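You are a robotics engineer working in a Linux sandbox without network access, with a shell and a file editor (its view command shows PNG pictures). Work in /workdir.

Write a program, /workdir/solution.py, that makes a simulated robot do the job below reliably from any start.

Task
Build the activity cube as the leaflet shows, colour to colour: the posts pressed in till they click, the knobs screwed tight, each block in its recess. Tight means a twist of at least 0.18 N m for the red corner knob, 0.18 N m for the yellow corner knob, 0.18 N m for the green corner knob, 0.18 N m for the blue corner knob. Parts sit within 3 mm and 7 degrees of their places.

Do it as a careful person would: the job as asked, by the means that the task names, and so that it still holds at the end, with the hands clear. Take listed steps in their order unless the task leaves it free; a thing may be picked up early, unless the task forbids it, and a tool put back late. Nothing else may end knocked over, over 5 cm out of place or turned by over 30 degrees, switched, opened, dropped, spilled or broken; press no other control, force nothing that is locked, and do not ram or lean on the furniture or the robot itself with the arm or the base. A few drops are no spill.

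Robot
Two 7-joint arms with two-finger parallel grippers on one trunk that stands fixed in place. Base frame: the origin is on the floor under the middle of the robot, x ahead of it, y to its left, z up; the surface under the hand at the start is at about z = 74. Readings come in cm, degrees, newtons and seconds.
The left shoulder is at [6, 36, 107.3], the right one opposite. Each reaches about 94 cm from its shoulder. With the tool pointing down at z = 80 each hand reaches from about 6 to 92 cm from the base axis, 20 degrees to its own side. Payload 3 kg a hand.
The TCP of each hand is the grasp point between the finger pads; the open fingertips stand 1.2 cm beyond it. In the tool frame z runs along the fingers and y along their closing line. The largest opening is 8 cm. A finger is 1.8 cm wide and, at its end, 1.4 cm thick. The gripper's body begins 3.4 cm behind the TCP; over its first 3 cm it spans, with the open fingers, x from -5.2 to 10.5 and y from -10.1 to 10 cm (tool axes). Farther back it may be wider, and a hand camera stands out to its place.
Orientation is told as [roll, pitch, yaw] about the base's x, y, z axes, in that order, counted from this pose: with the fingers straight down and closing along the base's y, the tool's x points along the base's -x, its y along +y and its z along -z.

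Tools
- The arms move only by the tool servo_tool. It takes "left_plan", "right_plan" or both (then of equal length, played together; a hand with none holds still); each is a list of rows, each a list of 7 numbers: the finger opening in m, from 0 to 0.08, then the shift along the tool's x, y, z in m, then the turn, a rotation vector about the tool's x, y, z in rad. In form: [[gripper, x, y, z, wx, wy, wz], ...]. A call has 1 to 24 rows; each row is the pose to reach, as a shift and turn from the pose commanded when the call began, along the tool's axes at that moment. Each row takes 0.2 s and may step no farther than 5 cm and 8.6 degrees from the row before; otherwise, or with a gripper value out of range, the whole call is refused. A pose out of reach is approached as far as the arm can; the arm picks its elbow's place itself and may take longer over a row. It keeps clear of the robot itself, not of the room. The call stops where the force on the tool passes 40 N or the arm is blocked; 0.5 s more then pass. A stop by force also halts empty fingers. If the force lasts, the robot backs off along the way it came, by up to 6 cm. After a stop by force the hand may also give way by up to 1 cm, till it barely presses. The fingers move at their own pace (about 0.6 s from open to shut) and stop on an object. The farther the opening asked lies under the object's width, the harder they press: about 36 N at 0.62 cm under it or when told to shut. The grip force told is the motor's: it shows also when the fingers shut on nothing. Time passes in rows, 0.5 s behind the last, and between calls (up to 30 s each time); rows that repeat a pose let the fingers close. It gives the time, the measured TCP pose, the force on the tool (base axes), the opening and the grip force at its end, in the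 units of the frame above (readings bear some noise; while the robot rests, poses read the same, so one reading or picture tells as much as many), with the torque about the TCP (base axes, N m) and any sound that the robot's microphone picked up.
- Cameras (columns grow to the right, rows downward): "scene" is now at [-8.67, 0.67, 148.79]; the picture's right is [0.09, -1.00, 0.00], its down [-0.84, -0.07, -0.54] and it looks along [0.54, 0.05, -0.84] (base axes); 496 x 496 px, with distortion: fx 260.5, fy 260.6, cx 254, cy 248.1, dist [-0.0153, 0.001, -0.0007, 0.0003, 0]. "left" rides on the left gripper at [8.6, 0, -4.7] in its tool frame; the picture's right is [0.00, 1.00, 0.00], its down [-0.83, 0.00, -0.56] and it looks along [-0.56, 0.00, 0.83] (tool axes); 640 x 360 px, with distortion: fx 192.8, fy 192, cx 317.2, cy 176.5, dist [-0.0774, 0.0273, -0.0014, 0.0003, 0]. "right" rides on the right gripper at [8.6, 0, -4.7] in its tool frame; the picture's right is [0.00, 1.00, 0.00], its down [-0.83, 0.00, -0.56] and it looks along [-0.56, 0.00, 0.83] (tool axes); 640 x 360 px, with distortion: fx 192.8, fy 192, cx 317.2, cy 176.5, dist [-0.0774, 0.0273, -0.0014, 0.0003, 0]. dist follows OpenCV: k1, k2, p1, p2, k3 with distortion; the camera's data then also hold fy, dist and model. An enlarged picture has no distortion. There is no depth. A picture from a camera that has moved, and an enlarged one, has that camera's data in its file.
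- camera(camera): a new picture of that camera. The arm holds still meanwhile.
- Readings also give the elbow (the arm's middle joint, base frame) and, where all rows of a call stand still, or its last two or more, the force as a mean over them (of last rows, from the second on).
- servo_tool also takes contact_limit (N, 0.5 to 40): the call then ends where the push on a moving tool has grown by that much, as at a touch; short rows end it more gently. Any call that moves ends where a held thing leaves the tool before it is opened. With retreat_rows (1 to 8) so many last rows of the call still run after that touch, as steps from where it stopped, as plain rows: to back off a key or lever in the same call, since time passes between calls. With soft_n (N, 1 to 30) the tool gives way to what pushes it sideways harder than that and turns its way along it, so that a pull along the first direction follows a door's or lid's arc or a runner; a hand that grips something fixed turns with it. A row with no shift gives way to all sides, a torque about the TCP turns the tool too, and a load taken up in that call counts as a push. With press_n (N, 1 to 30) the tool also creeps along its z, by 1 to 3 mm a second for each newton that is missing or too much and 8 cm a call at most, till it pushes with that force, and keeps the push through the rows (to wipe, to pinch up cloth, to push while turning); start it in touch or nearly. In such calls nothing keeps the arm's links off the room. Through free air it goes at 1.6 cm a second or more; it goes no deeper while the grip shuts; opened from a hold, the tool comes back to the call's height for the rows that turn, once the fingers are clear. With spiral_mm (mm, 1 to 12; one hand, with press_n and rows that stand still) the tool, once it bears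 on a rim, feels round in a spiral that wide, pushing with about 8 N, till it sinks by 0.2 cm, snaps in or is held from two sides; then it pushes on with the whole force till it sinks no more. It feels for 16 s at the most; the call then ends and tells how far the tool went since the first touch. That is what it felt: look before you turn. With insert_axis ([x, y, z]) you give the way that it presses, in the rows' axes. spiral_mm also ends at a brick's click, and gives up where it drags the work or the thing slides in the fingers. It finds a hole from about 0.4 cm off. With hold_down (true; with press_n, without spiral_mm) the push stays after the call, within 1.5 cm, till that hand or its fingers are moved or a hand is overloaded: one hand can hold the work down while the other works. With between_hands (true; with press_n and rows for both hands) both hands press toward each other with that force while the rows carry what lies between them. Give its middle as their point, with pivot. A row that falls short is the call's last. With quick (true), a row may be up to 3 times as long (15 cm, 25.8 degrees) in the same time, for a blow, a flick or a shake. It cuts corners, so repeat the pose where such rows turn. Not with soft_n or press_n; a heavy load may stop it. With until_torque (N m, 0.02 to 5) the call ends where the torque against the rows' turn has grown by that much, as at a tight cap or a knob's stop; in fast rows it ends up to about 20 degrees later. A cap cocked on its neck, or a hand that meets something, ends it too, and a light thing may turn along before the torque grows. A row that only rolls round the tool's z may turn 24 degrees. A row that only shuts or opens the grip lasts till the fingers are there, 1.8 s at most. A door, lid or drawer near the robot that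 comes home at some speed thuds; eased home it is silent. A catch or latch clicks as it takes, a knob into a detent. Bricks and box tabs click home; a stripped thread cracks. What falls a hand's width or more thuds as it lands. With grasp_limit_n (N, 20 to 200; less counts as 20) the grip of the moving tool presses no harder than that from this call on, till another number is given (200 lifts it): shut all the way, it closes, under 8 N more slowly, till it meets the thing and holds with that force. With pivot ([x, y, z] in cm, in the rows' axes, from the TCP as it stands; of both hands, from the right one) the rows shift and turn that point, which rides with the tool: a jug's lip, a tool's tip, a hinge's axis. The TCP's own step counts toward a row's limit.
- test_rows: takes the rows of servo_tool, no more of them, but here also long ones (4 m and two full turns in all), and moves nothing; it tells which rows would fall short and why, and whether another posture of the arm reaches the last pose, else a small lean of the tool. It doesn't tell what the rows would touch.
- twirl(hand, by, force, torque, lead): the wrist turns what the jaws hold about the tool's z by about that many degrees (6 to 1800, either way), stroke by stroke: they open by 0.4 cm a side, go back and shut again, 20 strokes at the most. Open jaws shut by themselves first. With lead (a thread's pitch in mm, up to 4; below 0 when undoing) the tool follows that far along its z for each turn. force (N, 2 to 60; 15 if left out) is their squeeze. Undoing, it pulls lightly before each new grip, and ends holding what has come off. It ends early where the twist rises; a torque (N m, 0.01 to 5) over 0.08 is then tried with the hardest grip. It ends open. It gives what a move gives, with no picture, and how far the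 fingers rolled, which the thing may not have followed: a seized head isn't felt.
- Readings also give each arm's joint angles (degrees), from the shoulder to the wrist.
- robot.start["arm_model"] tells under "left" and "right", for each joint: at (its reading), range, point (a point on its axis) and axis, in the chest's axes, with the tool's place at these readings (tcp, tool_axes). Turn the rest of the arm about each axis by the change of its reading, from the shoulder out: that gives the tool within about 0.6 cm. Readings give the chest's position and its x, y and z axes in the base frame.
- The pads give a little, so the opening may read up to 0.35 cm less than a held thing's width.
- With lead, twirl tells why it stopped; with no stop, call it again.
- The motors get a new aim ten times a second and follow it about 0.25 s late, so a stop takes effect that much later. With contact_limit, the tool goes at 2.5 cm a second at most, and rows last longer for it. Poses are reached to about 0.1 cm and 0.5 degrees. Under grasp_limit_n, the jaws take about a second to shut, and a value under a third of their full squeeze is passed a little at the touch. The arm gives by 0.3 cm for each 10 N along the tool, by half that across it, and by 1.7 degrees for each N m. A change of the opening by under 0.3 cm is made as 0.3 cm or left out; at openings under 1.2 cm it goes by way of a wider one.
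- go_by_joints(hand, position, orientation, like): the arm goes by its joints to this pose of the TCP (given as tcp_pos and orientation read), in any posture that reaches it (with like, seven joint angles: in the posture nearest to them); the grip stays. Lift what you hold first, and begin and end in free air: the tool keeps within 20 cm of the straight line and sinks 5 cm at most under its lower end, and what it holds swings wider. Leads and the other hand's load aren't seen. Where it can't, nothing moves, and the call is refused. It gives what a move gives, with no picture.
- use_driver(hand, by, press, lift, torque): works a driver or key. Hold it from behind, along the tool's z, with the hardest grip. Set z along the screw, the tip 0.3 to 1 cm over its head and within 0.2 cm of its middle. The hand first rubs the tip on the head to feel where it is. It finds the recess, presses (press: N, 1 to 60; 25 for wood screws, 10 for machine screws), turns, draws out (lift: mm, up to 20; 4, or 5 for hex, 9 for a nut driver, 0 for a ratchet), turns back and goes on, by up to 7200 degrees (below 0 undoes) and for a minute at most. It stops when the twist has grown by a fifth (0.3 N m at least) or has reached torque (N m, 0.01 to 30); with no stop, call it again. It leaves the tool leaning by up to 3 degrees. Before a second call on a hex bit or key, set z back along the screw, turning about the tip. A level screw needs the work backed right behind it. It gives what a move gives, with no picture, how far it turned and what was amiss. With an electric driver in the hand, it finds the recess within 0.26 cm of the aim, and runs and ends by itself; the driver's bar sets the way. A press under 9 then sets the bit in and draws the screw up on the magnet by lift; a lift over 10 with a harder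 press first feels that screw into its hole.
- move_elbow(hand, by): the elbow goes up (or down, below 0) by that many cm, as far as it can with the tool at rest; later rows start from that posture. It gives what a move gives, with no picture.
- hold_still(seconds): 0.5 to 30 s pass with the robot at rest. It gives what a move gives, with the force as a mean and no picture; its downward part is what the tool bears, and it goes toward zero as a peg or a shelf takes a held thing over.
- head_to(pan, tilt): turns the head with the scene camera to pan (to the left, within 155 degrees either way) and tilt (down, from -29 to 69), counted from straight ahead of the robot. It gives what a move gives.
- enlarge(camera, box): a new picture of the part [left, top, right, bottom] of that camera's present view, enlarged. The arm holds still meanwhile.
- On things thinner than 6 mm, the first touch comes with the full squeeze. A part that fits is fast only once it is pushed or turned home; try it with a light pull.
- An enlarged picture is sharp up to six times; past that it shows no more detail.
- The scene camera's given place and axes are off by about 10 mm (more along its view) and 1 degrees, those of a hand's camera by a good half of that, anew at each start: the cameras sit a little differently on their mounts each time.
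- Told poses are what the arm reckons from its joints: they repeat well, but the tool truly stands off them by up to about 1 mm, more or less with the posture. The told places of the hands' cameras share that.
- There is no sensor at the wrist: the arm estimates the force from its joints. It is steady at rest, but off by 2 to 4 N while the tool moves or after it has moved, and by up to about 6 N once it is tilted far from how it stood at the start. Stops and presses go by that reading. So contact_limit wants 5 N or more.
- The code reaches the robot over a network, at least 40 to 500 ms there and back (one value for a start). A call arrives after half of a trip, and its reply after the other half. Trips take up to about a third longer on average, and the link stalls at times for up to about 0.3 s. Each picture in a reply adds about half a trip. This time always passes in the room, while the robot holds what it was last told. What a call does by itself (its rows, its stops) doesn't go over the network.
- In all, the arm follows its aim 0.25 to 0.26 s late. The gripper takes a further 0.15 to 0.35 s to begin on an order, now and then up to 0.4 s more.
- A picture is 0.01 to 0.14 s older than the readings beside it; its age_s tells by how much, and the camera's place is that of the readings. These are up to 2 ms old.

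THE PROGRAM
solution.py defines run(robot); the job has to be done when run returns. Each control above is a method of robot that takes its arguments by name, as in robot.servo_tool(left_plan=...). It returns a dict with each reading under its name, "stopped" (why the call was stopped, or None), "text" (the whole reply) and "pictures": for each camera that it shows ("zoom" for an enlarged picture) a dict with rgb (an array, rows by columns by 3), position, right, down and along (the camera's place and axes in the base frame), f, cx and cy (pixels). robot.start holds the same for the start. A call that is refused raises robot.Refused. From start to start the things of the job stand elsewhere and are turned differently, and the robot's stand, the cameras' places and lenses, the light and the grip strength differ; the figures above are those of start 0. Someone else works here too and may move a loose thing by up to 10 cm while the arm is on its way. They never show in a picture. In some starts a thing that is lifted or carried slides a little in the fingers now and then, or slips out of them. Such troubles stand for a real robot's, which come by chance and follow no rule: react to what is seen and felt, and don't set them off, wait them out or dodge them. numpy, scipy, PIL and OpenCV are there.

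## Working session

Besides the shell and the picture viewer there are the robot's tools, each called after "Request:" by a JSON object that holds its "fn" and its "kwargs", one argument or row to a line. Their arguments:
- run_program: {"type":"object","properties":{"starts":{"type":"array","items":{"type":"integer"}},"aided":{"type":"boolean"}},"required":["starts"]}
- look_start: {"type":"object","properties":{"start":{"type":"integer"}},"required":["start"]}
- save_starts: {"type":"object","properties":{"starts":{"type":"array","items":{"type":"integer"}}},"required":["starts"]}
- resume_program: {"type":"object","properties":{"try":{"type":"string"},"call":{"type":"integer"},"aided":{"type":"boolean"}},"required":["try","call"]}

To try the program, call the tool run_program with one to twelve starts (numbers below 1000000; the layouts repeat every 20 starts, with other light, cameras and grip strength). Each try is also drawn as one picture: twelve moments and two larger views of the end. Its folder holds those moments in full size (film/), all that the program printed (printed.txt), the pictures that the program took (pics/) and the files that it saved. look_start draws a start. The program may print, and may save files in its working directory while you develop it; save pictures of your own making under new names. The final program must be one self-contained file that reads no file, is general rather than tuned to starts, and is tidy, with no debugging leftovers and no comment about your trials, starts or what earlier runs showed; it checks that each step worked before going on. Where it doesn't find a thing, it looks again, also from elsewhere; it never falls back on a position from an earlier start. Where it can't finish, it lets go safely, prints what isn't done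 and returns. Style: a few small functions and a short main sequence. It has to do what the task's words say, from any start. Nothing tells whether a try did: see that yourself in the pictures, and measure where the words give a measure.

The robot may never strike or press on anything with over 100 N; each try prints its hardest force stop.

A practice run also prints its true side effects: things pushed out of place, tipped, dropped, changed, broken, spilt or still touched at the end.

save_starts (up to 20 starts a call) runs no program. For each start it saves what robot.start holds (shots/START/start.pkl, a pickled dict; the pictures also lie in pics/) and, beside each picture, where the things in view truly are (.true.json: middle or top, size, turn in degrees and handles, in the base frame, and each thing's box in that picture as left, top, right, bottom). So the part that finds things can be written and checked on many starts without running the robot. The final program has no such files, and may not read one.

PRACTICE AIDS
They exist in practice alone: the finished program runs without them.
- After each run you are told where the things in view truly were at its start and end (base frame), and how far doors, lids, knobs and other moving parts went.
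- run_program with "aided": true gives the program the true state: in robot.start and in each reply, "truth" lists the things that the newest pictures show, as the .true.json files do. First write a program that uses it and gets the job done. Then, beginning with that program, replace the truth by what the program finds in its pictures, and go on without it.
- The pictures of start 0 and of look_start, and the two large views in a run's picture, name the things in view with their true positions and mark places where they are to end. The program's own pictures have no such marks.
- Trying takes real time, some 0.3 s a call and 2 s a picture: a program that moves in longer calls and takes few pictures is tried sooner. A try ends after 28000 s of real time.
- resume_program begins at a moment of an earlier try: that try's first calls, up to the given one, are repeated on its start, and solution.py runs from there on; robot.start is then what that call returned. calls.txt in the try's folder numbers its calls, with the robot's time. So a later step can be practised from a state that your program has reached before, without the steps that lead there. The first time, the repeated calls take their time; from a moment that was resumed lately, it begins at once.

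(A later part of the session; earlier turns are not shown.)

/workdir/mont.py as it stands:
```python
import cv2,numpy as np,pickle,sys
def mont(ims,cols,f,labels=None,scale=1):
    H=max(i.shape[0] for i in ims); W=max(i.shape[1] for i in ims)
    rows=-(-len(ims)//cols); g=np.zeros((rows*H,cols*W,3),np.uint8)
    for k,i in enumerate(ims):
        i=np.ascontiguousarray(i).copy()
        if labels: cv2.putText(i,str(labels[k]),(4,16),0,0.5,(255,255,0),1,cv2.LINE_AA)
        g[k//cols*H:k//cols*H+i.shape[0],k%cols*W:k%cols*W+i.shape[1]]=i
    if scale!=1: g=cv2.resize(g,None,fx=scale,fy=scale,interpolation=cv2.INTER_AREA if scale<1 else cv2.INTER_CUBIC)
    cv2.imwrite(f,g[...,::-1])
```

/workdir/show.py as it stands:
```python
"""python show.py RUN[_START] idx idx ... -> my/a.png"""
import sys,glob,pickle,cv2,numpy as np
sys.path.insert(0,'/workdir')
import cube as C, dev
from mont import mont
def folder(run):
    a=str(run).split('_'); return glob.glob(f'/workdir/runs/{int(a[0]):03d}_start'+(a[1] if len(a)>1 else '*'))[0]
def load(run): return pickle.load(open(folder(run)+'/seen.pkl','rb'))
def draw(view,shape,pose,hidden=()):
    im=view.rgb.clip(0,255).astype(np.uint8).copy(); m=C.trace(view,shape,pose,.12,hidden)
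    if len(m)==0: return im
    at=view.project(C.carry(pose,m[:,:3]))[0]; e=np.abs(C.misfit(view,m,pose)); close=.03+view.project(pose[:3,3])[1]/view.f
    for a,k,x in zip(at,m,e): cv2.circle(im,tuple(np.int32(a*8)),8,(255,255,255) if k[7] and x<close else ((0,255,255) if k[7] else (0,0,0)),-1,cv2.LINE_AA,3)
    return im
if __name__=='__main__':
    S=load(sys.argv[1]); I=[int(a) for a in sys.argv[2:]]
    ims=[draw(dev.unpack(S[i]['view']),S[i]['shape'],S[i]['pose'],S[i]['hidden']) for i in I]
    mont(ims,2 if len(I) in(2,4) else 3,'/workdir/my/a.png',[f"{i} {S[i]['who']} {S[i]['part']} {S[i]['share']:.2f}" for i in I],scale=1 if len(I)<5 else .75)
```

```bash
cd /workdir && awk '$1>=834 && $1<=1010' runs/045_start73/log.txt | cut -c1-210 | head -120
```

```text
 834   r servo  [70.79, -27.45, 84.8] [0.3, 0.0, 90.3] F [0.3, 0.6, -0.5] w 4.25  
 834   fit sight 146 [ 70.9  -27.68  74.4   90.31] d [-0.04 -0.07  0.    0.    0.    0.31] 0.93
 834 =  hem green knob red gap 1.12 dy 1.52 wanted [ 70.82 -27.44] got [ 70.9  -27.68  90.31]
 834 =  green knob call 457
 835   r servo  [70.78, -27.42, 100.08] [0.2, 0.0, 90.3] F [0.4, 1.6, 0.9] w 4.25  
 839   r servo  [41.95, -44.95, 104.96] [-0.2, 0.0, -0.1] F [-0.6, -0.9, -0.1] w 4.25  
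 840 . r go_by {'position': [42, -45, 105], 'orientation': [0, 0, 0], 'like': [-14, -30, 0, 152, 0, 58, -14]} [41.98, -45.03, 105.02] [-0.2, 0.0, -0.1] F [1.5, -0.3, 1.5] w 4.25  
 840   fit likeliest 147 [ 71.45 -28.61  74.4   14.08] d [-0.15  0.03  0.    0.    0.   -0.92] 0.68
 840   fit likeliest 148 [ 50.21  39.63  74.4  -42.11] d [-0.29  0.07  0.    0.    0.   -4.61] 0.41
 840    likeliest Head [ 71.45 -28.61  14.08]
 844   r servo  [71.48, -28.46, 92.07] [0.1, -0.2, 104.3] F [-1.2, 2.0, -0.8] w 4.25  
 845   r servo  [71.45, -28.63, 84.76] [-0.1, -0.2, 104.1] F [-1.2, 0.5, -0.4] w 4.25  
 845   fit sight 149 [ 70.91 -27.65  74.4   91.56] d [ -0.05  -0.05   0.     0.     0.   -12.52] 0.94
 847   r servo  [70.94, -27.62, 84.83] [-0.2, 0.2, 91.2] F [-1.2, 0.6, -1.7] w 4.25  
 848   r servo  [70.86, -27.69, 78.71] [0.0, 0.1, 91.7] F [-0.9, 0.7, 1.5] w 4.25  
 848   fit reach_for 150 [ 70.9  -27.72  74.4   90.72] d [-0.07  0.01  0.    0.    0.   -0.83] 0.95
 848    lift -0.16
 849   r servo  [70.89, -27.69, 78.38] [-0.1, 0.1, 90.9] F [-0.8, 0.5, -0.8] w 4.25  
 851 . r servo {'contact_limit': 10} [70.96, -27.78, 77.63] [0.0, 0.2, 90.8] F [-0.6, 0.2, 0.3] w 4.25 stopped in row 5 (right hand): TOUCH 
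 852   r servo  [70.98, -27.89, 92.03] [0.1, -0.3, 90.9] F [-1.2, 1.6, 0.3] w 4.25  
 853   r servo  [70.9, -27.68, 92.0] [0.1, 0.2, 90.3] F [-1.7, 1.5, -1.4] w 4.25  
 855   r servo  [70.84, -27.67, 84.71] [0.1, 0.1, 90.9] F [-1.4, 2.8, -1.1] w 4.25  
 855   fit sight 151 [ 70.91 -27.67  74.4   90.15] d [-0.15 -0.01  0.    0.    0.   -0.57] 0.93
 857   r servo  [70.89, -27.68, 84.76] [0.2, -0.2, 44.8] F [-1.3, 0.6, -0.2] w 4.25  
 858   r servo  [70.9, -27.57, 78.8] [-0.2, 0.2, 45.5] F [-0.3, 0.8, -0.3] w 4.25  
 858   fit reach_for 152 [ 70.89 -27.75  74.4   45.36] d [-0.07 -0.04  0.    0.    0.    0.2 ] 0.96
 858    lift -0.03
 860   r servo  [71.0, -27.88, 78.32] [0.1, -0.2, 45.5] F [-1.1, 0.9, 0.1] w 4.25  
 861   r servo  [70.88, -27.77, 78.32] [0.1, -0.2, 45.5] F [-0.1, 0.9, -0.5] w 4.25  
 862 . r servo {'contact_limit': 10} [70.94, -27.74, 77.22] [0.2, -0.2, 45.5] F [-0.5, 1.9, 0.3] w 4.25 stopped in row 6 (right hand): TOUCH 
 864   r servo  [70.85, -27.75, 92.01] [0.1, -0.2, 45.5] F [-0.7, 1.6, -0.3] w 4.25  
 866   r servo  [70.89, -27.73, 92.01] [-0.1, 0.4, 90.3] F [-0.2, 0.5, 0.0] w 4.25  
 867   r servo  [70.9, -27.68, 84.79] [0.1, -0.1, 90.2] F [0.2, 0.5, -0.2] w 4.25  
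 867   fit sight 153 [ 70.96 -27.65  74.4   90.24] d [-0.11 -0.07  0.    0.    0.   -0.11] 0.96
 869   r servo  [70.97, -27.75, 84.73] [0.1, 0.0, 135.5] F [-1.7, 0.4, 1.5] w 4.25  
 870   r servo  [70.95, -27.59, 78.81] [0.1, 0.0, 135.3] F [-0.3, -0.6, -1.5] w 4.25  
 870   fit reach_for 154 [ 71.   -27.66  74.4  133.63] d [-0.03 -0.03  0.    0.    0.   -1.61] 0.83
 870    lift -0.05
 872   r servo  [71.01, -27.64, 78.27] [-0.3, -0.4, 133.4] F [-0.4, 2.2, -0.6] w 4.25  
 874 . r servo {'contact_limit': 10} [71.02, -27.59, 77.62] [0.1, 0.0, 133.4] F [-1.2, 1.1, -0.6] w 4.25 stopped in row 5 (right hand): TOUCH 
 875   r servo  [70.9, -27.61, 91.92] [0.0, 0.1, 133.4] F [-0.8, 1.1, -0.5] w 4.25  
 877   r servo  [71.01, -27.68, 92.03] [-0.1, -0.2, 88.5] F [-0.2, 0.8, 1.1] w 4.25  
 878   r servo  [71.04, -27.62, 84.84] [-0.1, 0.4, 89.0] F [0.1, 1.8, 0.6] w 4.25  
 878   fit sight 155 [ 70.98 -27.67  74.4   89.96] d [-0.01  0.02  0.    0.    0.    1.33] 0.92
 881   r servo  [70.95, -27.68, 84.87] [-0.5, -0.1, -179.8] F [-0.9, 1.4, -0.3] w 4.25  
 883   r servo  [71.01, -27.72, 78.73] [0.0, -0.1, 179.5] F [0.0, 1.9, 1.1] w 4.25  
 883   fit reach_for 156 [ 71.02 -27.64  74.4  178.2 ] d [-0.04 -0.03  0.    0.    0.   -1.76] 0.73
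 883    lift -0.04
 884   r servo  [71.01, -27.7, 78.34] [0.0, -0.1, 178.5] F [-0.5, 0.8, -0.3] w 4.25  
 885   r servo  [71.01, -27.62, 78.35] [0.0, -0.1, 178.5] F [-0.8, 1.6, -1.6] w 4.25  
 888 . r servo {'contact_limit': 10} [71.03, -27.62, 75.79] [0.0, 0.3, 178.0] F [-0.8, -0.2, 0.3] w 4.25  
 894   r servo  [71.01, -27.62, 75.79] [0.1, 0.3, 178.0] F [-0.6, 0.1, -0.4] w 3.25  
 894 !! Setback: the fingers did not close on it
 896   r servo  [71.01, -27.62, 75.79] [0.1, 0.3, 178.0] F [-0.1, 0.2, 0.1] w 4.68  
 896 =  green knob call 504
 898   r servo  [71.03, -27.53, 100.02] [0.1, 0.3, 178.0] F [-0.8, 1.2, -0.7] w 4.68  
 899   r servo  [71.1, -27.55, 100.0] [0.1, 0.2, 151.8] F [-0.1, 0.9, -1.3] w 4.68  
 904   r servo  [42.02, -45.04, 104.94] [0.2, -0.1, 0.3] F [0.0, 1.3, -0.2] w 4.68  
 905 . r go_by {'position': [42, -45, 105], 'orientation': [0, 0, 0], 'like': [-14, -30, 0, 152, 0, 58, -14]} [42.01, -45.04, 104.95] [0.0, -0.1, -0.1] F [0.1, -0.4, -0.3] w 4.68  
 905   fit likeliest 157 [ 50.21  39.62  74.4  -40.22] d [-0.29  0.06  0.    0.    0.   -2.72] 0.41
 905   fit likeliest 158 [ 71.51 -28.83  74.4  -43.64] d [-0.05 -0.08  0.    0.    0.   -6.14] 0.69
 905    likeliest Head [ 71.51 -28.83 -43.64]
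 909   r servo  [71.51, -28.76, 92.08] [0.1, 0.1, 91.6] F [-1.1, 1.4, 1.3] w 4.19  
 910   r servo  [71.4, -28.82, 84.7] [0.0, 0.0, 91.3] F [-1.8, 0.2, 0.3] w 4.19  
 910   fit sight 159 [ 70.94 -27.95  74.4   90.59] d [-0.12 -0.03  0.    0.    0.   -0.77] 0.88
 911   r servo  [70.98, -27.99, 84.7] [0.0, 0.0, 90.4] F [-0.5, 0.9, 0.7] w 4.19  
 913   r servo  [70.94, -27.86, 78.81] [0.0, 0.0, 90.4] F [0.6, 0.3, 1.3] w 4.19  
 913   fit reach_for 160 [ 70.93 -27.94  74.4   90.53] d [ 0.01  0.01  0.    0.    0.   -0.06] 0.69
 913    lift 0.02
 914   r servo  [70.98, -27.99, 78.3] [0.0, 0.0, 90.9] F [-0.2, 2.0, 1.0] w 4.19  
 915   r servo  [70.98, -27.98, 78.31] [0.0, 0.0, 90.9] F [-0.3, 2.0, 0.9] w 4.19  
 917   r servo  [70.87, -27.89, 78.32] [0.0, 0.0, 90.9] F [-0.7, 1.4, 1.3] w 4.19  
 918   r servo  [70.96, -27.91, 78.3] [0.0, 0.0, 90.9] F [-1.3, 0.6, -0.5] w 4.19  
 919 . r servo {'contact_limit': 10} [70.96, -27.94, 77.63] [0.1, 0.0, 90.9] F [-0.2, 2.0, 0.7] w 4.15 stopped in row 5 (right hand): TOUCH 
 921   r servo  [70.83, -27.97, 91.96] [0.0, 0.0, 90.9] F [0.7, 1.3, -1.3] w 4.19  
 922   r servo  [71.01, -27.96, 91.99] [0.0, 0.0, 90.4] F [0.0, 1.6, 0.3] w 4.19  
 923   r servo  [70.86, -27.92, 84.86] [0.0, 0.0, 90.4] F [-2.3, 1.9, -0.2] w 4.19  
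 923   fit sight 161 [ 70.93 -27.91  74.4   90.52] d [ 0.02 -0.    0.    0.    0.   -0.01] 0.89
 925   r servo  [70.94, -27.92, 84.8] [0.1, -0.3, 45.5] F [-1.4, 1.1, 0.5] w 4.19  
 927   r servo  [70.88, -27.92, 78.79] [0.0, 0.3, 45.7] F [-0.7, 0.9, 0.8] w 4.19  
 927   fit reach_for 162 [ 70.89 -27.92  74.4   45.77] d [-0.03  0.02  0.    0.    0.    0.25] 0.85
 927    lift -0.05
 928   r servo  [70.99, -27.91, 78.33] [0.0, 0.3, 45.7] F [-0.8, -0.3, 0.6] w 4.19  
 929   r servo  [70.88, -27.92, 78.34] [0.0, 0.3, 45.7] F [-0.8, 0.4, 0.0] w 4.19  
 931 . r servo {'contact_limit': 10} [70.89, -27.94, 77.23] [0.1, -0.3, 45.8] F [0.8, 1.5, 1.2] w 4.15 stopped in row 6 (right hand): TOUCH 
 932   r servo  [70.8, -27.86, 91.92] [0.0, -0.4, 45.7] F [-0.1, 1.4, -0.9] w 4.19  
 934   r servo  [70.94, -27.9, 92.06] [0.1, 0.3, 90.6] F [-0.5, 0.5, 0.0] w 4.19  
 936   r servo  [70.96, -27.94, 84.83] [0.0, -0.2, 90.7] F [-0.5, 1.3, 1.2] w 4.19  
 936   fit sight 163 [ 70.94 -27.9   74.4   53.54] d [  0.04  -0.04   0.     0.     0.   -14.73] 0.8
 938   r servo  [70.86, -27.97, 84.78] [0.1, 0.2, 144.0] F [-1.3, 2.1, -0.8] w 4.19  
 939   r servo  [71.01, -27.83, 78.87] [-0.2, -0.3, 143.3] F [-1.5, -0.6, 0.7] w 4.19  
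 939   fit reach_for 164 [ 71.   -27.88  74.4  134.54] d [-0.04 -0.04  0.    0.    0.   -9.  ] 0.79
 939    lift -0.06
 941   r servo  [71.01, -27.9, 78.24] [0.1, 0.0, 134.7] F [-0.2, 0.3, -0.3] w 4.19  
 942 . r servo {'contact_limit': 10} [71.0, -27.86, 77.47] [0.2, -0.1, 134.7] F [0.2, 0.6, 0.6] w 4.15 stopped in row 5 (right hand): TOUCH 
 944   r servo  [70.88, -27.82, 91.97] [0.0, 0.2, 134.2] F [-1.0, 2.2, -0.5] w 4.19  
 946   r servo  [71.0, -27.87, 92.07] [-0.1, -0.1, 89.7] F [-0.8, 1.2, 0.6] w 4.19  
 947   r servo  [71.01, -27.95, 84.79] [0.3, -0.1, 89.5] F [0.6, 1.0, -0.1] w 4.19  
 947   fit sight 165 [ 70.98 -27.92  74.4   90.23] d [-0.04  0.02  0.    0.    0.    0.69] 0.89
 950   r servo  [70.96, -27.95, 84.74] [0.0, -0.2, 0.1] F [-0.7, 1.9, 0.5] w 4.19  
 952   r servo  [70.96, -27.93, 78.84] [0.0, 0.1, 0.2] F [0.3, 1.8, -0.4] w 4.19  
 952   fit reach_for 166 [ 70.95 -27.88  74.4    0.53] d [-0.03  0.04  0.    0.    0.    0.31] 0.84
 952    lift -0.04
 953   r servo  [70.94, -27.81, 78.34] [0.0, 0.1, 0.7] F [-2.2, 0.9, 0.6] w 4.19  
 954   r servo  [70.94, -27.91, 78.22] [0.0, 0.1, 0.7] F [-1.1, 0.6, -0.2] w 4.19  
 957 . r servo {'contact_limit': 10} [70.95, -27.89, 75.88] [0.0, 0.1, 0.7] F [0.3, 0.5, 1.2] w 4.19  
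 963   r servo  [70.95, -27.89, 75.89] [-0.1, 0.1, 0.7] F [-1.0, 1.0, -0.5] w 3.25  
 963 !! Setback: the fingers did not close on it
 965   r servo  [70.95, -27.89, 75.89] [-0.1, 0.1, 0.7] F [-1.3, 1.3, 0.4] w 4.68  
 965 =  green knob call 555
 967   r servo  [70.83, -27.87, 99.93] [-0.1, -0.2, 0.7] F [-2.2, 0.1, -2.3] w 4.68  
 969   r servo  [41.99, -44.93, 105.09] [0.0, 0.2, -0.2] F [0.3, 1.1, -0.6] w 4.68  
 971 . r go_by {'position': [42, -45, 105], 'orientation': [0, 0, 0], 'like': [-14, -30, 0, 152, 0, 58, -14]} [41.99, -44.97, 105.01] [0.1, -0.2, -0.2] F [0.3, 0.5, 1.4] w 4.68  
 971   fit likeliest 167 [ 50.21  39.63  74.4  -44.13] d [-0.29  0.06  0.    0.    0.   -6.63] 0.41
 971   fit likeliest 168 [ 71.59 -29.12  74.4   -5.38] d [-0.02  0.08  0.    0.    0.    2.12] 0.71
 971    likeliest Head [ 71.59 -29.12  -5.38]
 974   r servo  [71.55, -29.0, 91.89] [0.4, 0.2, 84.9] F [-0.1, 1.4, -0.9] w 4.19  
 976   r servo  [71.57, -29.17, 84.78] [-0.2, 0.1, 84.8] F [-1.8, 2.7, -0.5] w 4.19  
 976   fit sight 169 [ 70.98 -28.21  74.4   88.56] d [-0.09 -0.01  0.    0.    0.    3.94] 0.85
 977   r servo  [70.96, -28.2, 84.84] [-0.2, -0.2, 88.5] F [-0.5, 0.7, 1.2] w 4.19  
```

```bash
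cd /workdir && awk '$1>=2090' runs/045_start76/log.txt | cut -c1-210 | head -150
```

```text
2091   l servo  [66.26, 0.31, 87.69] [0.2, 0.1, -33.2] F [-0.3, 1.4, 0.1] w 4.57  
2092   l servo  [66.2, 0.35, 93.72] [0.2, 0.1, -33.2] F [-1.0, -0.7, -3.4] w 4.57  
2093   l servo  [66.43, 0.67, 93.71] [0.1, 0.1, -33.2] F [-1.4, 1.3, -1.8] w 4.57  
2093   fit track 336 [61.79  0.89 74.   -2.9 ] d [-0.03 -0.   -0.    0.    0.   -0.  ] 0.97
2093   fit astray 337 [  66.38    0.66   85.16 -123.31] d [ 0.02 -0.05  0.04 -0.33  0.17 -0.41] 1.0
2093   fit astray 338 [  66.35    0.68   85.21 -123.26] d [ 0.02 -0.08 -0.71 -0.23  0.18 -0.36] 0.97
2093    sits green block [ 0.02 -0.05  0.04 -0.33  0.17 -0.41] 1.0
2095   l servo  [66.46, 0.65, 99.97] [0.1, 0.1, -33.2] F [-1.5, 0.4, -2.0] w 4.57  
2099   l servo  [41.94, 45.0, 104.9] [-0.1, 0.0, 0.1] F [-0.9, 0.6, -2.4] w 4.57  
2100 . l go_by {'position': [42, 45, 105], 'orientation': [0, 0, 0], 'like': [14, -30, 0, 152, 0, 58, 14]} [42.06, 44.96, 105.07] [0.0, 0.0, 0.1] F [-1.6, 0.8, -0.8] w 4.57  
2100   fit likeliest 339 [50.85 36.7  74.4   0.37] d [0.05 0.1  0.   0.   0.   0.37] 1.0
2100    likeliest Head [50.85 36.7   0.37]
2105   l servo  [50.79, 36.68, 91.96] [-0.2, 0.0, -89.8] F [-1.9, 1.6, -1.8] w 4.27  
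2106   l servo  [50.87, 36.72, 85.97] [0.2, 0.1, -89.5] F [-2.7, 1.2, -0.4] w 4.27  
2106   fit sight 340 [ 51.04  35.73  74.4  -89.92] d [-0.03 -0.01  0.    0.    0.   -0.29] 1.0
2106   fit setup 341 [51.05 24.08 74.4  -5.49] d [-0.1   1.14  0.    0.    0.    0.14] 1.0
2109   l servo  [51.05, 35.75, 85.99] [0.2, 0.1, -89.9] F [-2.9, 1.4, 0.1] w 0.0  
2111   l servo  [51.02, 35.7, 79.6] [-0.2, -0.4, -90.0] F [-1.9, -0.1, -1.7] w 0.0  
2112   l servo  [51.01, 35.7, 79.61] [-0.2, -0.4, -90.0] F [-2.1, 0.1, -1.8] w 0.0  
2115 . l servo {'contact_limit': 5} [51.06, 35.7, 78.62] [-0.2, -0.4, -90.0] F [-1.2, 1.6, 0.2] w 0.0 stopped in row 9 (left hand): TOUCH 
2118 . l servo {'press_n': 4} [53.44, 35.66, 78.62] [-0.2, -0.3, -89.9] F [-3.5, 0.9, 5.0] w 0.0  
2119   l servo  [53.43, 35.66, 81.12] [-0.2, -0.4, -90.0] F [-2.6, 1.3, -1.4] w 0.0  
2120   l servo  [53.4, 35.77, 81.24] [-0.2, 0.1, -90.0] F [-1.0, -0.9, -1.8] w 0.0  
2121   l servo  [53.43, 35.77, 79.63] [0.3, 0.1, -90.0] F [-0.9, 1.1, -0.6] w 0.0  
2123   l servo  [53.43, 35.77, 79.64] [0.3, 0.1, -90.0] F [-0.9, 1.0, -0.7] w 0.0  
2125 . l servo {'contact_limit': 5} [53.43, 35.75, 78.62] [0.3, 0.1, -90.0] F [-1.3, 0.8, 0.2] w 0.0 stopped in row 9 (left hand): TOUCH 
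2128 . l servo {'press_n': 4} [53.41, 20.55, 77.69] [0.3, 0.2, -90.0] F [-1.1, 2.8, -2.9] w 0.0  
2129   l servo  [53.43, 20.58, 81.47] [0.4, 0.1, -90.0] F [-1.5, 1.2, -2.0] w 0.0  
2131   l servo  [53.37, 20.61, 91.96] [0.4, 0.0, -90.0] F [-1.5, 1.0, -2.1] w 4.31  
2132   l servo  [53.53, 20.52, 92.0] [-0.1, 0.0, -90.0] F [-3.0, 2.3, -1.2] w 4.31  
2133   l servo  [53.43, 20.63, 85.97] [-0.1, 0.1, -90.0] F [-0.6, 1.1, -0.2] w 4.31  
2133   fit sight 342 [ 49.43  23.37  74.4  -60.  ] d [ 0.  0.  0.  0.  0. -0.] 0.0
2133   fit sight 343 [ 49.43  23.37  74.4  -60.  ] d [ 0.  0.  0.  0.  0. -0.] 0.0
2133   fit sight 344 [ 49.43  23.37  74.4  -87.  ] d [ 0. -0.  0.  0.  0.  0.] 0.0
2133   fit sight 345 [ 49.43  23.37  74.4  -33.  ] d [-0.  0.  0.  0.  0.  0.] 0.0
2133   fit sight 346 [ 57.43  16.77  74.4  -75.  ] d [-0.  0.  0.  0.  0.  0.] 0.0
2133   fit sight 347 [ 57.43  16.77  74.4  -75.  ] d [-0.  0.  0.  0.  0.  0.] 0.0
2133   fit sight 348 [  57.43   16.77   74.4  -102.  ] d [0. 0. 0. 0. 0. 0.] 0.0
2133   fit sight 349 [ 57.43  16.77  74.4  -48.  ] d [-0. -0.  0.  0.  0.  0.] 0.0
2133   fit sight 350 [ 54.63  16.97  74.4  -60.  ] d [ 0.  0.  0.  0.  0. -0.] 0.0
2133   fit sight 351 [ 54.63  16.97  74.4  -60.  ] d [ 0.  0.  0.  0.  0. -0.] 0.0
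2133   fit sight 352 [ 54.63  16.97  74.4  -87.  ] d [ 0. -0.  0.  0.  0.  0.] 0.0
2133   fit sight 353 [ 54.63  16.97  74.4  -33.  ] d [0. 0. 0. 0. 0. 0.] 0.0
2133 =  hem blue block red gap 0.84 at -56 wanted [53.43 20.57] got None
2133 =  blue block call 915
2135   l servo  [53.36, 20.67, 100.02] [-0.1, 0.0, -90.0] F [-1.7, 0.2, -1.8] w 4.31  
2139   l servo  [42.07, 45.0, 105.04] [-0.1, -0.2, -0.1] F [-0.5, 0.2, -1.2] w 4.31  
2140 . l go_by {'position': [42, 45, 105], 'orientation': [0, 0, 0], 'like': [14, -30, 0, 152, 0, 58, 14]} [41.99, 44.94, 104.99] [-0.1, -0.2, -0.2] F [0.5, 1.1, -1.5] w 4.31  
2140   fit likeliest 354 [53.69 28.23 74.4  -1.14] d [ 0.09  0.03  0.    0.    0.   -1.14] 0.69
2140   fit likeliest 355 [53.69 28.24 74.4  -1.12] d [ 0.09  0.04  0.    0.    0.   -1.12] 0.69
2140   fit likeliest 356 [53.68 28.23 74.4  -1.11] d [ 0.08  0.03  0.    0.    0.   -1.11] 0.69
2140   fit likeliest 357 [53.68 28.23 74.4  -1.26] d [-0.12  0.    0.    0.    0.   13.74] 0.69
2140    likeliest Head [53.68 28.23 -1.11]
2146   l servo  [53.67, 28.33, 91.91] [-0.2, 0.4, -91.3] F [-1.6, 2.3, -0.9] w 4.31  
2148   l servo  [53.71, 28.19, 86.06] [-0.1, -0.2, -91.0] F [-1.1, 0.9, -1.1] w 4.31  
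2148   fit sight 358 [ 53.93  27.64  74.4  -91.12] d [-0.01  0.05  0.    0.    0.   -0.02] 1.0
2149   l servo  [53.95, 27.71, 86.06] [-0.1, -0.1, -91.0] F [-1.1, 1.8, -1.7] w 4.31  
2150   l servo  [53.97, 27.61, 79.98] [0.3, -0.1, -91.0] F [-1.1, 1.2, -2.5] w 4.31  
2150   fit reach_for 359 [ 53.94  27.75  74.4  -91.03] d [-0.11  0.01  0.    0.    0.    0.09] 0.99
2150    lift -0.33
2150   fit reach_for 360 [ 53.94  27.43  74.07 -91.05] d [ 0.02  0.    0.    0.    0.   -0.01] 1.0
2152   l servo  [53.88, 27.46, 79.19] [-0.2, -0.1, -91.0] F [-2.4, 1.5, -0.6] w 4.31  
2154   l servo  [53.97, 27.38, 79.21] [-0.2, -0.1, -91.0] F [-1.3, 1.4, -1.6] w 4.31  
2155   l servo  [53.97, 27.38, 79.21] [-0.2, -0.1, -91.0] F [-1.4, 1.3, -1.6] w 4.31  
2156   l servo  [53.96, 27.48, 79.1] [-0.2, -0.1, -91.0] F [-2.5, 0.8, -0.2] w 4.31  
2159 . l servo {'contact_limit': 10} [53.9, 27.45, 76.74] [-0.2, -0.1, -91.0] F [0.2, -0.2, 0.2] w 4.31  
2161   l servo  [53.94, 27.48, 76.74] [0.0, 0.2, -91.0] F [-0.2, 1.0, 1.3] w 2.64  
2164   l servo  [53.89, 27.43, 92.51] [-0.2, 0.1, -91.0] F [-2.2, 2.6, -3.5] w 2.64  
2166   l servo  [61.52, -4.15, 92.59] [0.1, 0.0, -92.7] F [-2.4, 2.5, -1.9] w 2.64  
2167   l servo  [61.48, -4.03, 91.08] [0.1, -0.1, -93.3] F [-1.8, 0.6, 0.0] w 2.64  
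2167   fit track 361 [61.84  0.9  74.03 -2.93] d [ 0.05  0.01  0.03  0.    0.   -0.03] 0.97
2167   fit in_hand 362  d [ 0.05 -0.12  0.01  0.08 -0.   -0.06] 0.74
2167   fit in_hand 363  d [ 0.04 -0.12 -0.48  0.08 -0.   -0.06] 0.74
2167   fit in_hand 364  d [ 0.04 -0.12 -0.98  0.08 -0.   -0.06] 0.74
2167   fit in_hand 365  d [ 0.   -0.06 -0.17  0.01 -0.   -0.01] 0.15
2167 =  held blue block [ 0.05 -0.12  0.01  0.08 -0.   -0.06] False
2170   l servo  [61.76, -4.16, 89.05] [0.1, -0.1, -92.8] F [-0.4, 1.2, -1.6] w 2.64  
2171   l servo  [61.68, -4.09, 89.02] [0.1, -0.1, -92.8] F [-0.9, 0.9, -0.6] w 2.64  
2173   l servo  [61.68, -4.09, 89.02] [0.1, -0.1, -92.8] F [-0.7, 0.9, -0.6] w 2.64  
2174   l servo  [61.76, -4.16, 89.05] [0.1, -0.1, -92.8] F [-1.3, 1.4, -2.5] w 2.64  
2177 . l servo {'contact_limit': 8} [61.79, -4.17, 88.2] [0.1, -0.1, -92.8] F [-1.7, 1.0, 0.3] w 2.64 stopped in row 11 (left hand): TOUCH 
2179 . l servo {'press_n': 8} [61.8, -4.19, 88.19] [0.6, -0.1, -92.8] F [-1.5, 0.8, 8.4] w 2.64  
2186 ! l servo {'press_n': 8, 'spiral_mm': 3} [61.37, -4.21, 88.11] [0.4, -0.5, -93.6] F [-1.4, -0.2, -0.1] w 2.64 stopped in row 5 (left hand): it sank and bears again, or is held from two sides ['the left too
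2186 =  insert blue block True [ 0.11 -0.31  0.28  0.31 -0.4  -0.62]
2187   l servo  [61.27, -4.21, 88.11] [0.5, -0.5, -93.6] F [-0.6, 0.3, -1.2] w 4.14  
2189   l servo  [61.33, -4.19, 93.63] [0.4, -0.5, -93.6] F [-1.2, 1.1, -2.2] w 4.14  
2190   l servo  [61.57, -4.11, 93.87] [-0.1, 0.0, -93.6] F [-2.6, -0.6, -0.4] w 4.14  
2190   fit track 366 [61.66  0.89 74.02 -3.8 ] d [-0.18 -0.02  0.02  0.    0.   -0.87] 0.9
2190   fit astray 367 [ 61.28  -4.05  85.67 -93.8 ] d [-0.04 -0.06  0.53  0.12  0.6  -0.  ] 1.0
2190   fit astray 368 [ 61.28  -4.02  85.72 -93.81] d [-0.08 -0.06 -0.22  0.08  0.59 -0.01] 1.0
2192   l servo  [61.62, -4.13, 97.71] [-0.1, 0.0, -93.6] F [-1.1, 1.0, -1.0] w 4.14  
2193   l servo  [61.3, -4.1, 97.74] [-0.1, 0.0, -93.6] F [0.1, 0.3, -2.5] w 4.14  
2193   fit track 369 [61.63  0.87 74.   -3.84] d [-0.03 -0.02 -0.    0.    0.   -0.04] 0.94
2193   fit astray 370 [ 61.25  -4.11  85.68 -93.84] d [-0.01 -0.04  0.56  0.44  0.36  0.  ] 1.0
2193   fit astray 371 [ 61.25  -4.05  85.77 -93.84] d [-0.06 -0.05 -0.15  0.37  0.38  0.01] 1.0
2193 =  astray blue block [-0.01 -0.04  0.56  0.44  0.36  0.  ] 1.0
2198   l servo  [61.24, -4.09, 97.82] [-0.1, 0.0, -3.5] F [-1.7, 2.8, -1.7] w 4.14  
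2199   l servo  [61.28, -4.15, 91.23] [0.4, -0.1, -4.2] F [-2.0, 1.0, -2.6] w 4.14  
2199   fit reach_for 372 [61.3  -3.99 85.68 -4.86] d [ 0.03  0.12  0.    0.    0.   -1.02] 0.69
2199    lift 0.08
2201   l servo  [61.27, -3.98, 90.78] [-0.1, -0.1, -4.7] F [-2.1, 0.2, -1.1] w 4.14  
2203 . l servo {'contact_limit': 10} [61.31, -3.91, 88.3] [-0.1, -0.1, -4.7] F [-0.9, 0.5, -0.1] w 4.14  
2205   l servo  [61.3, -3.92, 88.3] [-0.1, -0.1, -4.7] F [-0.7, 1.1, 0.4] w 2.94  
2207   l servo  [61.3, -3.92, 92.56] [-0.1, -0.1, -4.7] F [-0.8, 1.4, -4.1] w 2.94  
2210   l servo  [61.35, -4.17, 92.57] [-0.1, 0.1, -93.8] F [-1.9, 1.4, -2.0] w 2.94  
2211   l servo  [61.28, -4.11, 91.05] [0.0, -0.4, -94.2] F [-1.9, 0.0, -0.1] w 2.94  
2211   fit track 373 [61.66  0.89 73.98 -3.85] d [ 0.03  0.02 -0.02  0.    0.   -0.01] 0.94
2211   fit in_hand 374  d [-0.05  0.01 -0.01  0.09  0.    0.07] 0.59
2211   fit in_hand 375  d [-0.05  0.01 -0.51  0.09 -0.    0.07] 0.58
2211   fit in_hand 376  d [-0.05  0.02 -1.01  0.12 -0.    0.05] 0.62
2211   fit in_hand 377  d [-0.   -0.04 -0.12  0.01  0.   -0.01] 0.09
2211 =  held blue block [-0.05  0.01 -0.01  0.09  0.    0.07] False
2214   l servo  [61.31, -4.01, 88.93] [0.0, 0.1, -93.7] F [-1.5, 1.1, 0.2] w 2.94  
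2215   l servo  [61.3, -4.1, 88.89] [0.0, 0.1, -93.7] F [-2.3, 1.7, 1.0] w 2.94  
2218 . l servo {'contact_limit': 8} [61.37, -4.16, 88.3] [0.3, -0.1, -93.7] F [-1.5, 0.8, 0.3] w 2.94 stopped in row 11 (left hand): TOUCH 
2220 . l servo {'press_n': 8} [61.35, -4.18, 88.3] [0.4, -0.1, -93.7] F [-1.6, 0.8, 6.3] w 2.94  
2225 ! l servo {'press_n': 8, 'spiral_mm': 3} [61.17, -4.14, 88.28] [0.5, -0.3, -91.8] F [-1.5, 0.7, -1.0] w 2.94 stopped in row 5 (left hand): it sank and bears again, or is held from two sides ['the left tool
2235 ! l servo {'press_n': 8, 'spiral_mm': 4} [60.8, -3.31, 88.31] [0.5, -0.5, -91.6] F [-4.6, -0.3, 7.3] w 2.94  ['the left tool went since the first touch: [-0.4, 0.86, 0.01]']
2235 =  insert blue block False [-0.7  -0.54  0.6   0.41 -0.39  2.19]
2236   l servo  [60.89, -3.02, 92.14] [0.7, -0.5, -91.6] F [-1.5, 0.9, -3.3] w 2.94  
2237   l servo  [61.34, -4.09, 92.54] [-0.2, 0.0, -93.9] F [-1.8, 1.3, -1.1] w 2.94  
2239   l servo  [61.31, -4.12, 91.04] [0.4, 0.0, -93.9] F [-0.7, 0.5, 0.7] w 2.94  
2239   fit track 378 [61.16  0.74 74.   -6.89] d [-0.49 -0.18 -0.    0.    0.   -3.03] 0.94
2239   fit in_hand 379  d [-0.2  -0.01  0.09 -0.02  0.78  0.1 ] 0.64
2239   fit in_hand 380  d [-0.21 -0.   -0.4  -0.02  0.5   0.09] 0.6
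2239   fit in_hand 381  d [-0.22 -0.01 -0.89 -0.02  0.29  0.09] 0.64
2239   fit in_hand 382  d [ 0.01 -0.03 -0.11  0.01  0.03 -0.  ] 0.1
2239 =  held blue block [-0.2  -0.01  0.09 -0.02  0.78  0.1 ] True
2241   l servo  [60.58, -3.97, 89.02] [0.0, -1.1, -96.4] F [-0.8, 2.0, -0.9] w 2.94  
2244 . l servo {'contact_limit': 8} [60.62, -3.99, 88.19] [0.0, -1.0, -96.4] F [-0.8, 0.7, -0.5] w 2.94 stopped in row 12 (left hand): TOUCH 
2246 . l servo {'press_n': 8} [60.62, -3.99, 88.18] [0.1, -0.9, -96.3] F [-3.9, 2.5, 8.6] w 2.94  
2251 ! l servo {'press_n': 8, 'spiral_mm': 3} [60.35, -3.97, 88.23] [0.7, -1.4, -96.5] F [-1.7, 1.4, 0.7] w 2.94 stopped in row 5 (left hand): it sank and bears again, or is held from two sides ['the left tool 
2256 ! l servo {'press_n': 8, 'spiral_mm': 4} [59.96, -4.08, 88.24] [1.6, -1.5, -97.3] F [-2.3, 0.0, 0.1] w 2.94 stopped in row 5 (left hand): it sank and bears again, or is held from two sides ['the left tool 
2256 =  insert blue block False [ 0.2  -0.54  0.44  1.53 -0.62 -0.54]
2258   l servo  [59.9, -4.02, 92.51] [1.5, -1.5, -97.3] F [-1.6, -0.8, -3.3] w 2.94  
2259   l servo  [60.59, -4.02, 92.59] [0.0, -0.8, -96.9] F [-1.1, 1.8, -0.7] w 2.94  
2260   l servo  [60.66, -4.01, 91.18] [0.1, -0.8, -96.4] F [-1.7, 0.4, -1.6] w 2.94  
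2260   fit track 383 [60.64  0.55 74.01 -9.76] d [-0.5  -0.26  0.01  0.    0.   -2.87] 0.94
2260   fit in_hand 384  d [-0.01  0.01  0.   -0.03 -0.    0.09] 0.65
2260   fit in_hand 385  d [-0.01  0.01 -0.5  -0.03  0.    0.09] 0.64
2260   fit in_hand 386  d [ 0.    0.02 -0.01  0.01  0.    0.  ] 0.08
2260   fit in_hand 387  d [ 0.  0.  0.  0.  0. -0.] 0.0
2260 =  held blue block [-0.01  0.01  0.   -0.03 -0.    0.09] False
2263   l servo  [59.81, -4.16, 88.99] [0.1, -0.8, -99.6] F [-1.1, 0.9, -1.5] w 2.94  
2266 . l servo {'contact_limit': 8} [59.83, -4.19, 88.13] [0.1, -0.8, -99.6] F [-1.9, 0.8, 0.6] w 2.94 stopped in row 12 (left hand): TOUCH 
2268 . l servo {'press_n': 8} [59.83, -4.19, 88.13] [0.3, -0.8, -99.6] F [-1.0, -0.2, 6.4] w 2.94  
2273 ! l servo {'press_n': 8, 'spiral_mm': 3} [59.68, -4.17, 88.24] [0.7, -1.0, -99.7] F [-2.4, 2.1, 0.0] w 2.94 stopped in row 5 (left hand): it sank and bears again, or is held from two sides ['the left tool 
2281 ! l servo {'press_n': 8, 'spiral_mm': 4} [59.43, -4.4, 88.18] [1.1, -0.9, -99.5] F [-6.1, 0.5, 2.5] w 2.94 stopped in row 5 (left hand): it sank and bears again, or is held from two sides ['the left tool w
2281 =  insert blue block False [ 0.33 -0.29  0.36  1.07 -0.02  0.02]
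2283   l servo  [59.64, -4.27, 92.53] [1.2, -0.8, -99.2] F [-0.8, 2.1, -0.9] w 2.94  
```

```bash
cd /workdir && python show.py 45_73 146 156 166 169 && awk '$1>=1010' runs/045_start73/log.txt | grep -E '^ *[0-9]+ (=|!|\.)' | cut -c1-170 | head -50
```

```text
1010 . r servo {'contact_limit': 10} [71.11, -28.25, 77.61] [0.3, -0.1, 132.2] F [-0.8, 1.5, 3.4] w 4.19 stopped in row 5 (right hand): TOUCH 
1024 . r servo {'contact_limit': 10} [70.92, -28.18, 75.8] [0.1, -0.1, -1.0] F [-0.8, 2.0, 0.8] w 4.19  
1030 !! Setback: the fingers did not close on it
1032 =  green knob call 607
1038 . r go_by {'position': [42, -45, 105], 'orientation': [0, 0, 0], 'like': [-14, -30, 0, 152, 0, 58, -14]} [41.99, -44.97, 105.09] [0.0, 0.1, 0.1] F [-0.6, 0.5, 0.1] w
1049 . r servo {'contact_limit': 10} [71.02, -28.56, 77.63] [0.1, 0.1, 89.1] F [-1.1, 1.8, 0.1] w 4.19 stopped in row 5 (right hand): TOUCH 
1063 . r servo {'contact_limit': 10} [71.1, -28.46, 77.62] [0.2, -0.1, 131.6] F [0.5, 0.3, 1.1] w 4.15 stopped in row 5 (right hand): TOUCH 
1075 . r servo {'contact_limit': 10} [71.02, -28.51, 77.63] [0.1, 0.1, 132.4] F [-1.5, 1.7, 0.1] w 4.19 stopped in row 5 (right hand): TOUCH 
1088 . r servo {'contact_limit': 10} [70.93, -28.53, 75.79] [0.3, 0.0, -1.5] F [-1.8, 3.0, 1.5] w 4.19  
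1094 !! Setback: the fingers did not close on it
1096 =  green knob call 657
1102 . r go_by {'position': [42, -45, 105], 'orientation': [0, 0, 0], 'like': [-14, -30, 0, 152, 0, 58, -14]} [42.02, -45.02, 104.98] [0.1, -0.1, 0.2] F [-0.9, 1.7, 1.4] 
1116 . r servo {'contact_limit': 10} [70.98, -28.81, 77.64] [-0.1, -0.1, 88.6] F [-1.1, 1.6, 0.4] w 4.15 stopped in row 5 (right hand): TOUCH 
1130 . r servo {'contact_limit': 10} [71.06, -28.87, 77.64] [-0.1, -0.1, 131.0] F [-2.4, 0.7, 1.8] w 4.19 stopped in row 5 (right hand): TOUCH 
1145 . r servo {'contact_limit': 10} [71.1, -28.94, 77.6] [0.2, 0.2, 131.8] F [-1.2, 0.5, 1.6] w 4.19 stopped in row 5 (right hand): TOUCH 
1157 . r servo {'contact_limit': 10} [70.91, -28.85, 75.82] [0.0, 0.1, -1.7] F [-2.2, 1.3, 0.9] w 4.19  
1164 !! Setback: the fingers did not close on it
1165 !! Stopped, as the fingers did not close on it. Not done: green knob, yellow knob, red knob, yellow block, green block, blue block, red block
1172 . r go_by {'position': [42, -45, 105], 'orientation': [0, 0, 0], 'like': [-14, -30, 0, 152, 0, 58, -14]} [42.03, -44.97, 104.98] [0.1, 0.2, -0.2] F [-1.8, 1.7, 1.3] 
```

View /workdir/my/a.png

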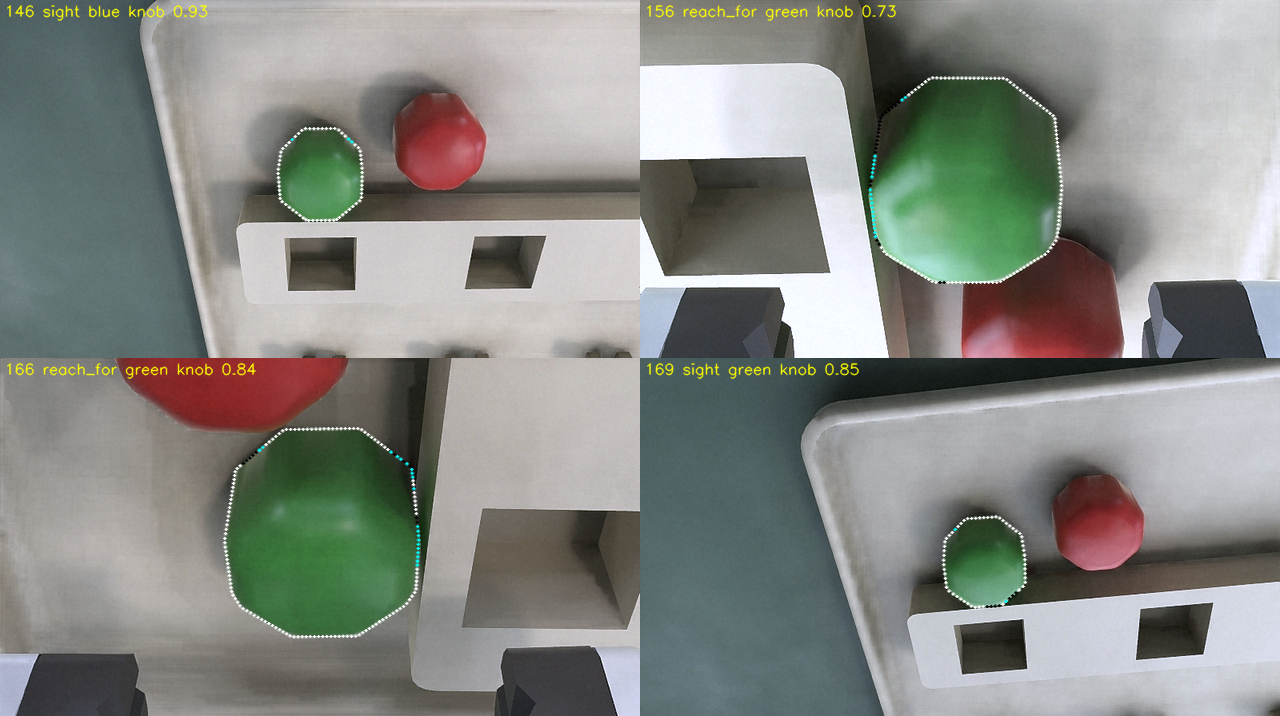

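```bash
cd /workdir && for f in runs/0{19,20,21,22,23,24,25,26,27,28,32,33,38,39}_start*/log.txt; do [ -f $f ] && awk -v f=$f '/^ *[0-9]+ =  [a-z]+( [a-z]+)? call/ {part=$3" "$4} /left the tool/ {s=$0; sub(/.*servo/,"",s); match(s,/\[[^]]*\]/); print substr(f,6,11), $1, part, substr(s,RSTART,RLENGTH)}' $f; done | cut -c1-120; ls runs | wc -l; ls -d runs/0{32,33,38,39}_* | wc -l
```

```text
020_start6/ 476 orange panel [60.89, -24.93, 94.58]
025_start34 152 green post [48.54, -28.33, 87.63]
028_start42 361 purple panel [45.09, -14.23, 97.52]
028_start46 266 red post [54.89, -35.21, 92.5]
028_start47 395 purple panel [51.99, -21.26, 91.94]
028_start47 421 purple panel [51.94, -21.38, 95.16]
032_start51 1774 red block [54.7, 28.07, 92.59]
038_start71 267 red post [61.88, -28.3, 90.29]
038_start74 302 pink panel [54.86, -17.62, 87.29]
038_start75 323 teal panel [67.21, -10.78, 89.46]
038_start75 336 teal panel [67.25, -10.73, 88.11]
039_start82 258 pink panel [51.12, -14.09, 89.78]
039_start84 118 blue post [60.23, -34.96, 88.91]
039_start85 467 orange panel [61.0, -10.52, 89.47]
039_start88 503 purple panel [51.98, -14.17, 87.39]
039_start90 107 blue post [64.64, -31.78, 89.66]
039_start93 171 green post [52.19, -24.71, 90.33]
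039_start93 443 red post [58.45, -24.66, 89.76]
172
46
```

```bash
cd /workdir && for f in runs/0{25,28,32,38,39}_start*/log.txt; do [ -f $f ] && awk -v f=$f '/^ *[0-9]+ =  [a-z]+( [a-z]+)? call/ {part=$3" "$4} /!!/ {print substr(f,6,11), part, $0}' $f; done | cut -c1-140 | awk '{k=$1" "$2" "$3" "$7" "$8" "$9" "$10; if(k!=p) print; p=k}' | head -70
```

```text
025_start30 blue post  102 !! Setback: it slipped out of the fingers
025_start31 pink panel  322 !! Setback: it is not to be seen
025_start31 orange panel  566 !! Setback: it is not to be seen
025_start32 blue block 1623 !! Setback: it is no longer where it was
025_start34 green post  152 !! Setback: it slipped out of the fingers
025_start34 yellow block 1477 !! Setback: it is no longer where it was
025_start35 red knob 1843 !! Setback: it did not get tight
025_start35 red knob 1882 !! Setback: it is not to be seen
025_start35 red knob 1995 !! Stopped, as it is not to be seen. Not done: red knob, yellow block, green block, blue block, red block
025_start37 yellow knob 1161 !! Setback: it is no longer where it was
025_start37 green block 1708 !! Setback: it is no longer where it was
025_start38 green knob  935 !! Setback: it is no longer where it was
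028_start30 yellow knob 1590 !! Setback: it did not get tight
028_start30 yellow knob 1656 !! Setback: it is not to be seen
028_start30 yellow knob 1758 !! Stopped, as it is not to be seen. Not done: yellow knob, red knob, yellow block, green block, blue block, re
028_start42 purple panel  361 !! Setback: it slipped out of the fingers
028_start43 pink panel  370 !! Setback: it cannot be made out in the hand
028_start43 pink panel  625 !! Setback: it is not to be seen
028_start43 pink panel  746 !! Stopped, as it is not to be seen. Not done: pink panel, teal panel, purple panel, orange panel, lid, blue kno
028_start46 red post  266 !! Setback: it slipped out of the fingers
028_start46 red post  333 !! Setback: the fingers did not close on it
028_start46 red post  422 !! Setback: it is not to be seen
028_start46 red post  602 !! Stopped, as it is not to be seen. Not done: red post, pink panel, teal panel, purple panel, orange panel, lid, 
028_start47 purple panel  395 !! Setback: it slipped out of the fingers
028_start47 purple panel  512 !! Setback: it is not to be seen
028_start47 purple panel  696 !! Stopped, as it is not to be seen. Not done: purple panel, orange panel, lid, blue knob, green knob, yellow 
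032_start51 teal panel  403 !! Setback: it does not go into its place
032_start51 red block 1774 !! Setback: it slipped out of the fingers
032_start51 red block 1783 !! Setback: it is not to be seen
032_start51 red block 1783 !! Stopped, as it is not to be seen. Not done: red block
032_start55 orange panel  586 !! Setback: it does not go into its place
032_start56 red block 1689 !! Setback: it is no longer where it was
038_start70 green block 1641 !! Setback: it is no longer where it was
038_start71 red post  267 !! Setback: it slipped out of the fingers
038_start74 pink panel  302 !! Setback: it slipped out of the fingers
038_start75 teal panel  323 !! Setback: it slipped out of the fingers
039_start82 pink panel  258 !! Setback: it slipped out of the fingers
039_start83 green knob  807 !! Setback: the place is out of reach
039_start83 green knob  818 !! Stopped, as the place is out of reach. Not done: green knob, yellow knob, red knob, yellow block, green block
039_start84 blue post  118 !! Setback: it slipped out of the fingers
039_start85 orange panel  467 !! Setback: it slipped out of the fingers
039_start85 yellow knob 1163 !! Setback: the fingers find no room beside it
039_start88 purple panel  503 !! Setback: it slipped out of the fingers
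039_start88 yellow knob 1266 !! Setback: the fingers find no room beside it
039_start89 yellow knob 1074 !! Setback: it is no longer where it was
039_start89 yellow knob 1154 !! Setback: the fingers find no room beside it
039_start89 yellow knob 1379 !! Stopped, as the fingers find no room beside it. Not done: yellow knob, red knob, yellow block, green block, 
039_start90 blue post  107 !! Setback: it slipped out of the fingers
039_start90 blue knob  624 !! Setback: the fingers find no room beside it
039_start90 blue knob  910 !! Stopped, as the fingers find no room beside it. Not done: blue knob, green knob, yellow knob, red knob, yellow
039_start91 red block 1705 !! Setback: it is no longer where it was
039_start93 green post  171 !! Setback: it slipped out of the fingers
039_start93 red post  443 !! Setback: it slipped out of the fingers
039_start93 blue knob  811 !! Setback: the fingers did not close on it
039_start93 blue knob  887 !! Setback: the fingers find no room beside it
039_start93 blue knob 1106 !! Stopped, as the fingers find no room beside it. Not done: blue knob, green knob, yellow knob, red knob, yellow
```

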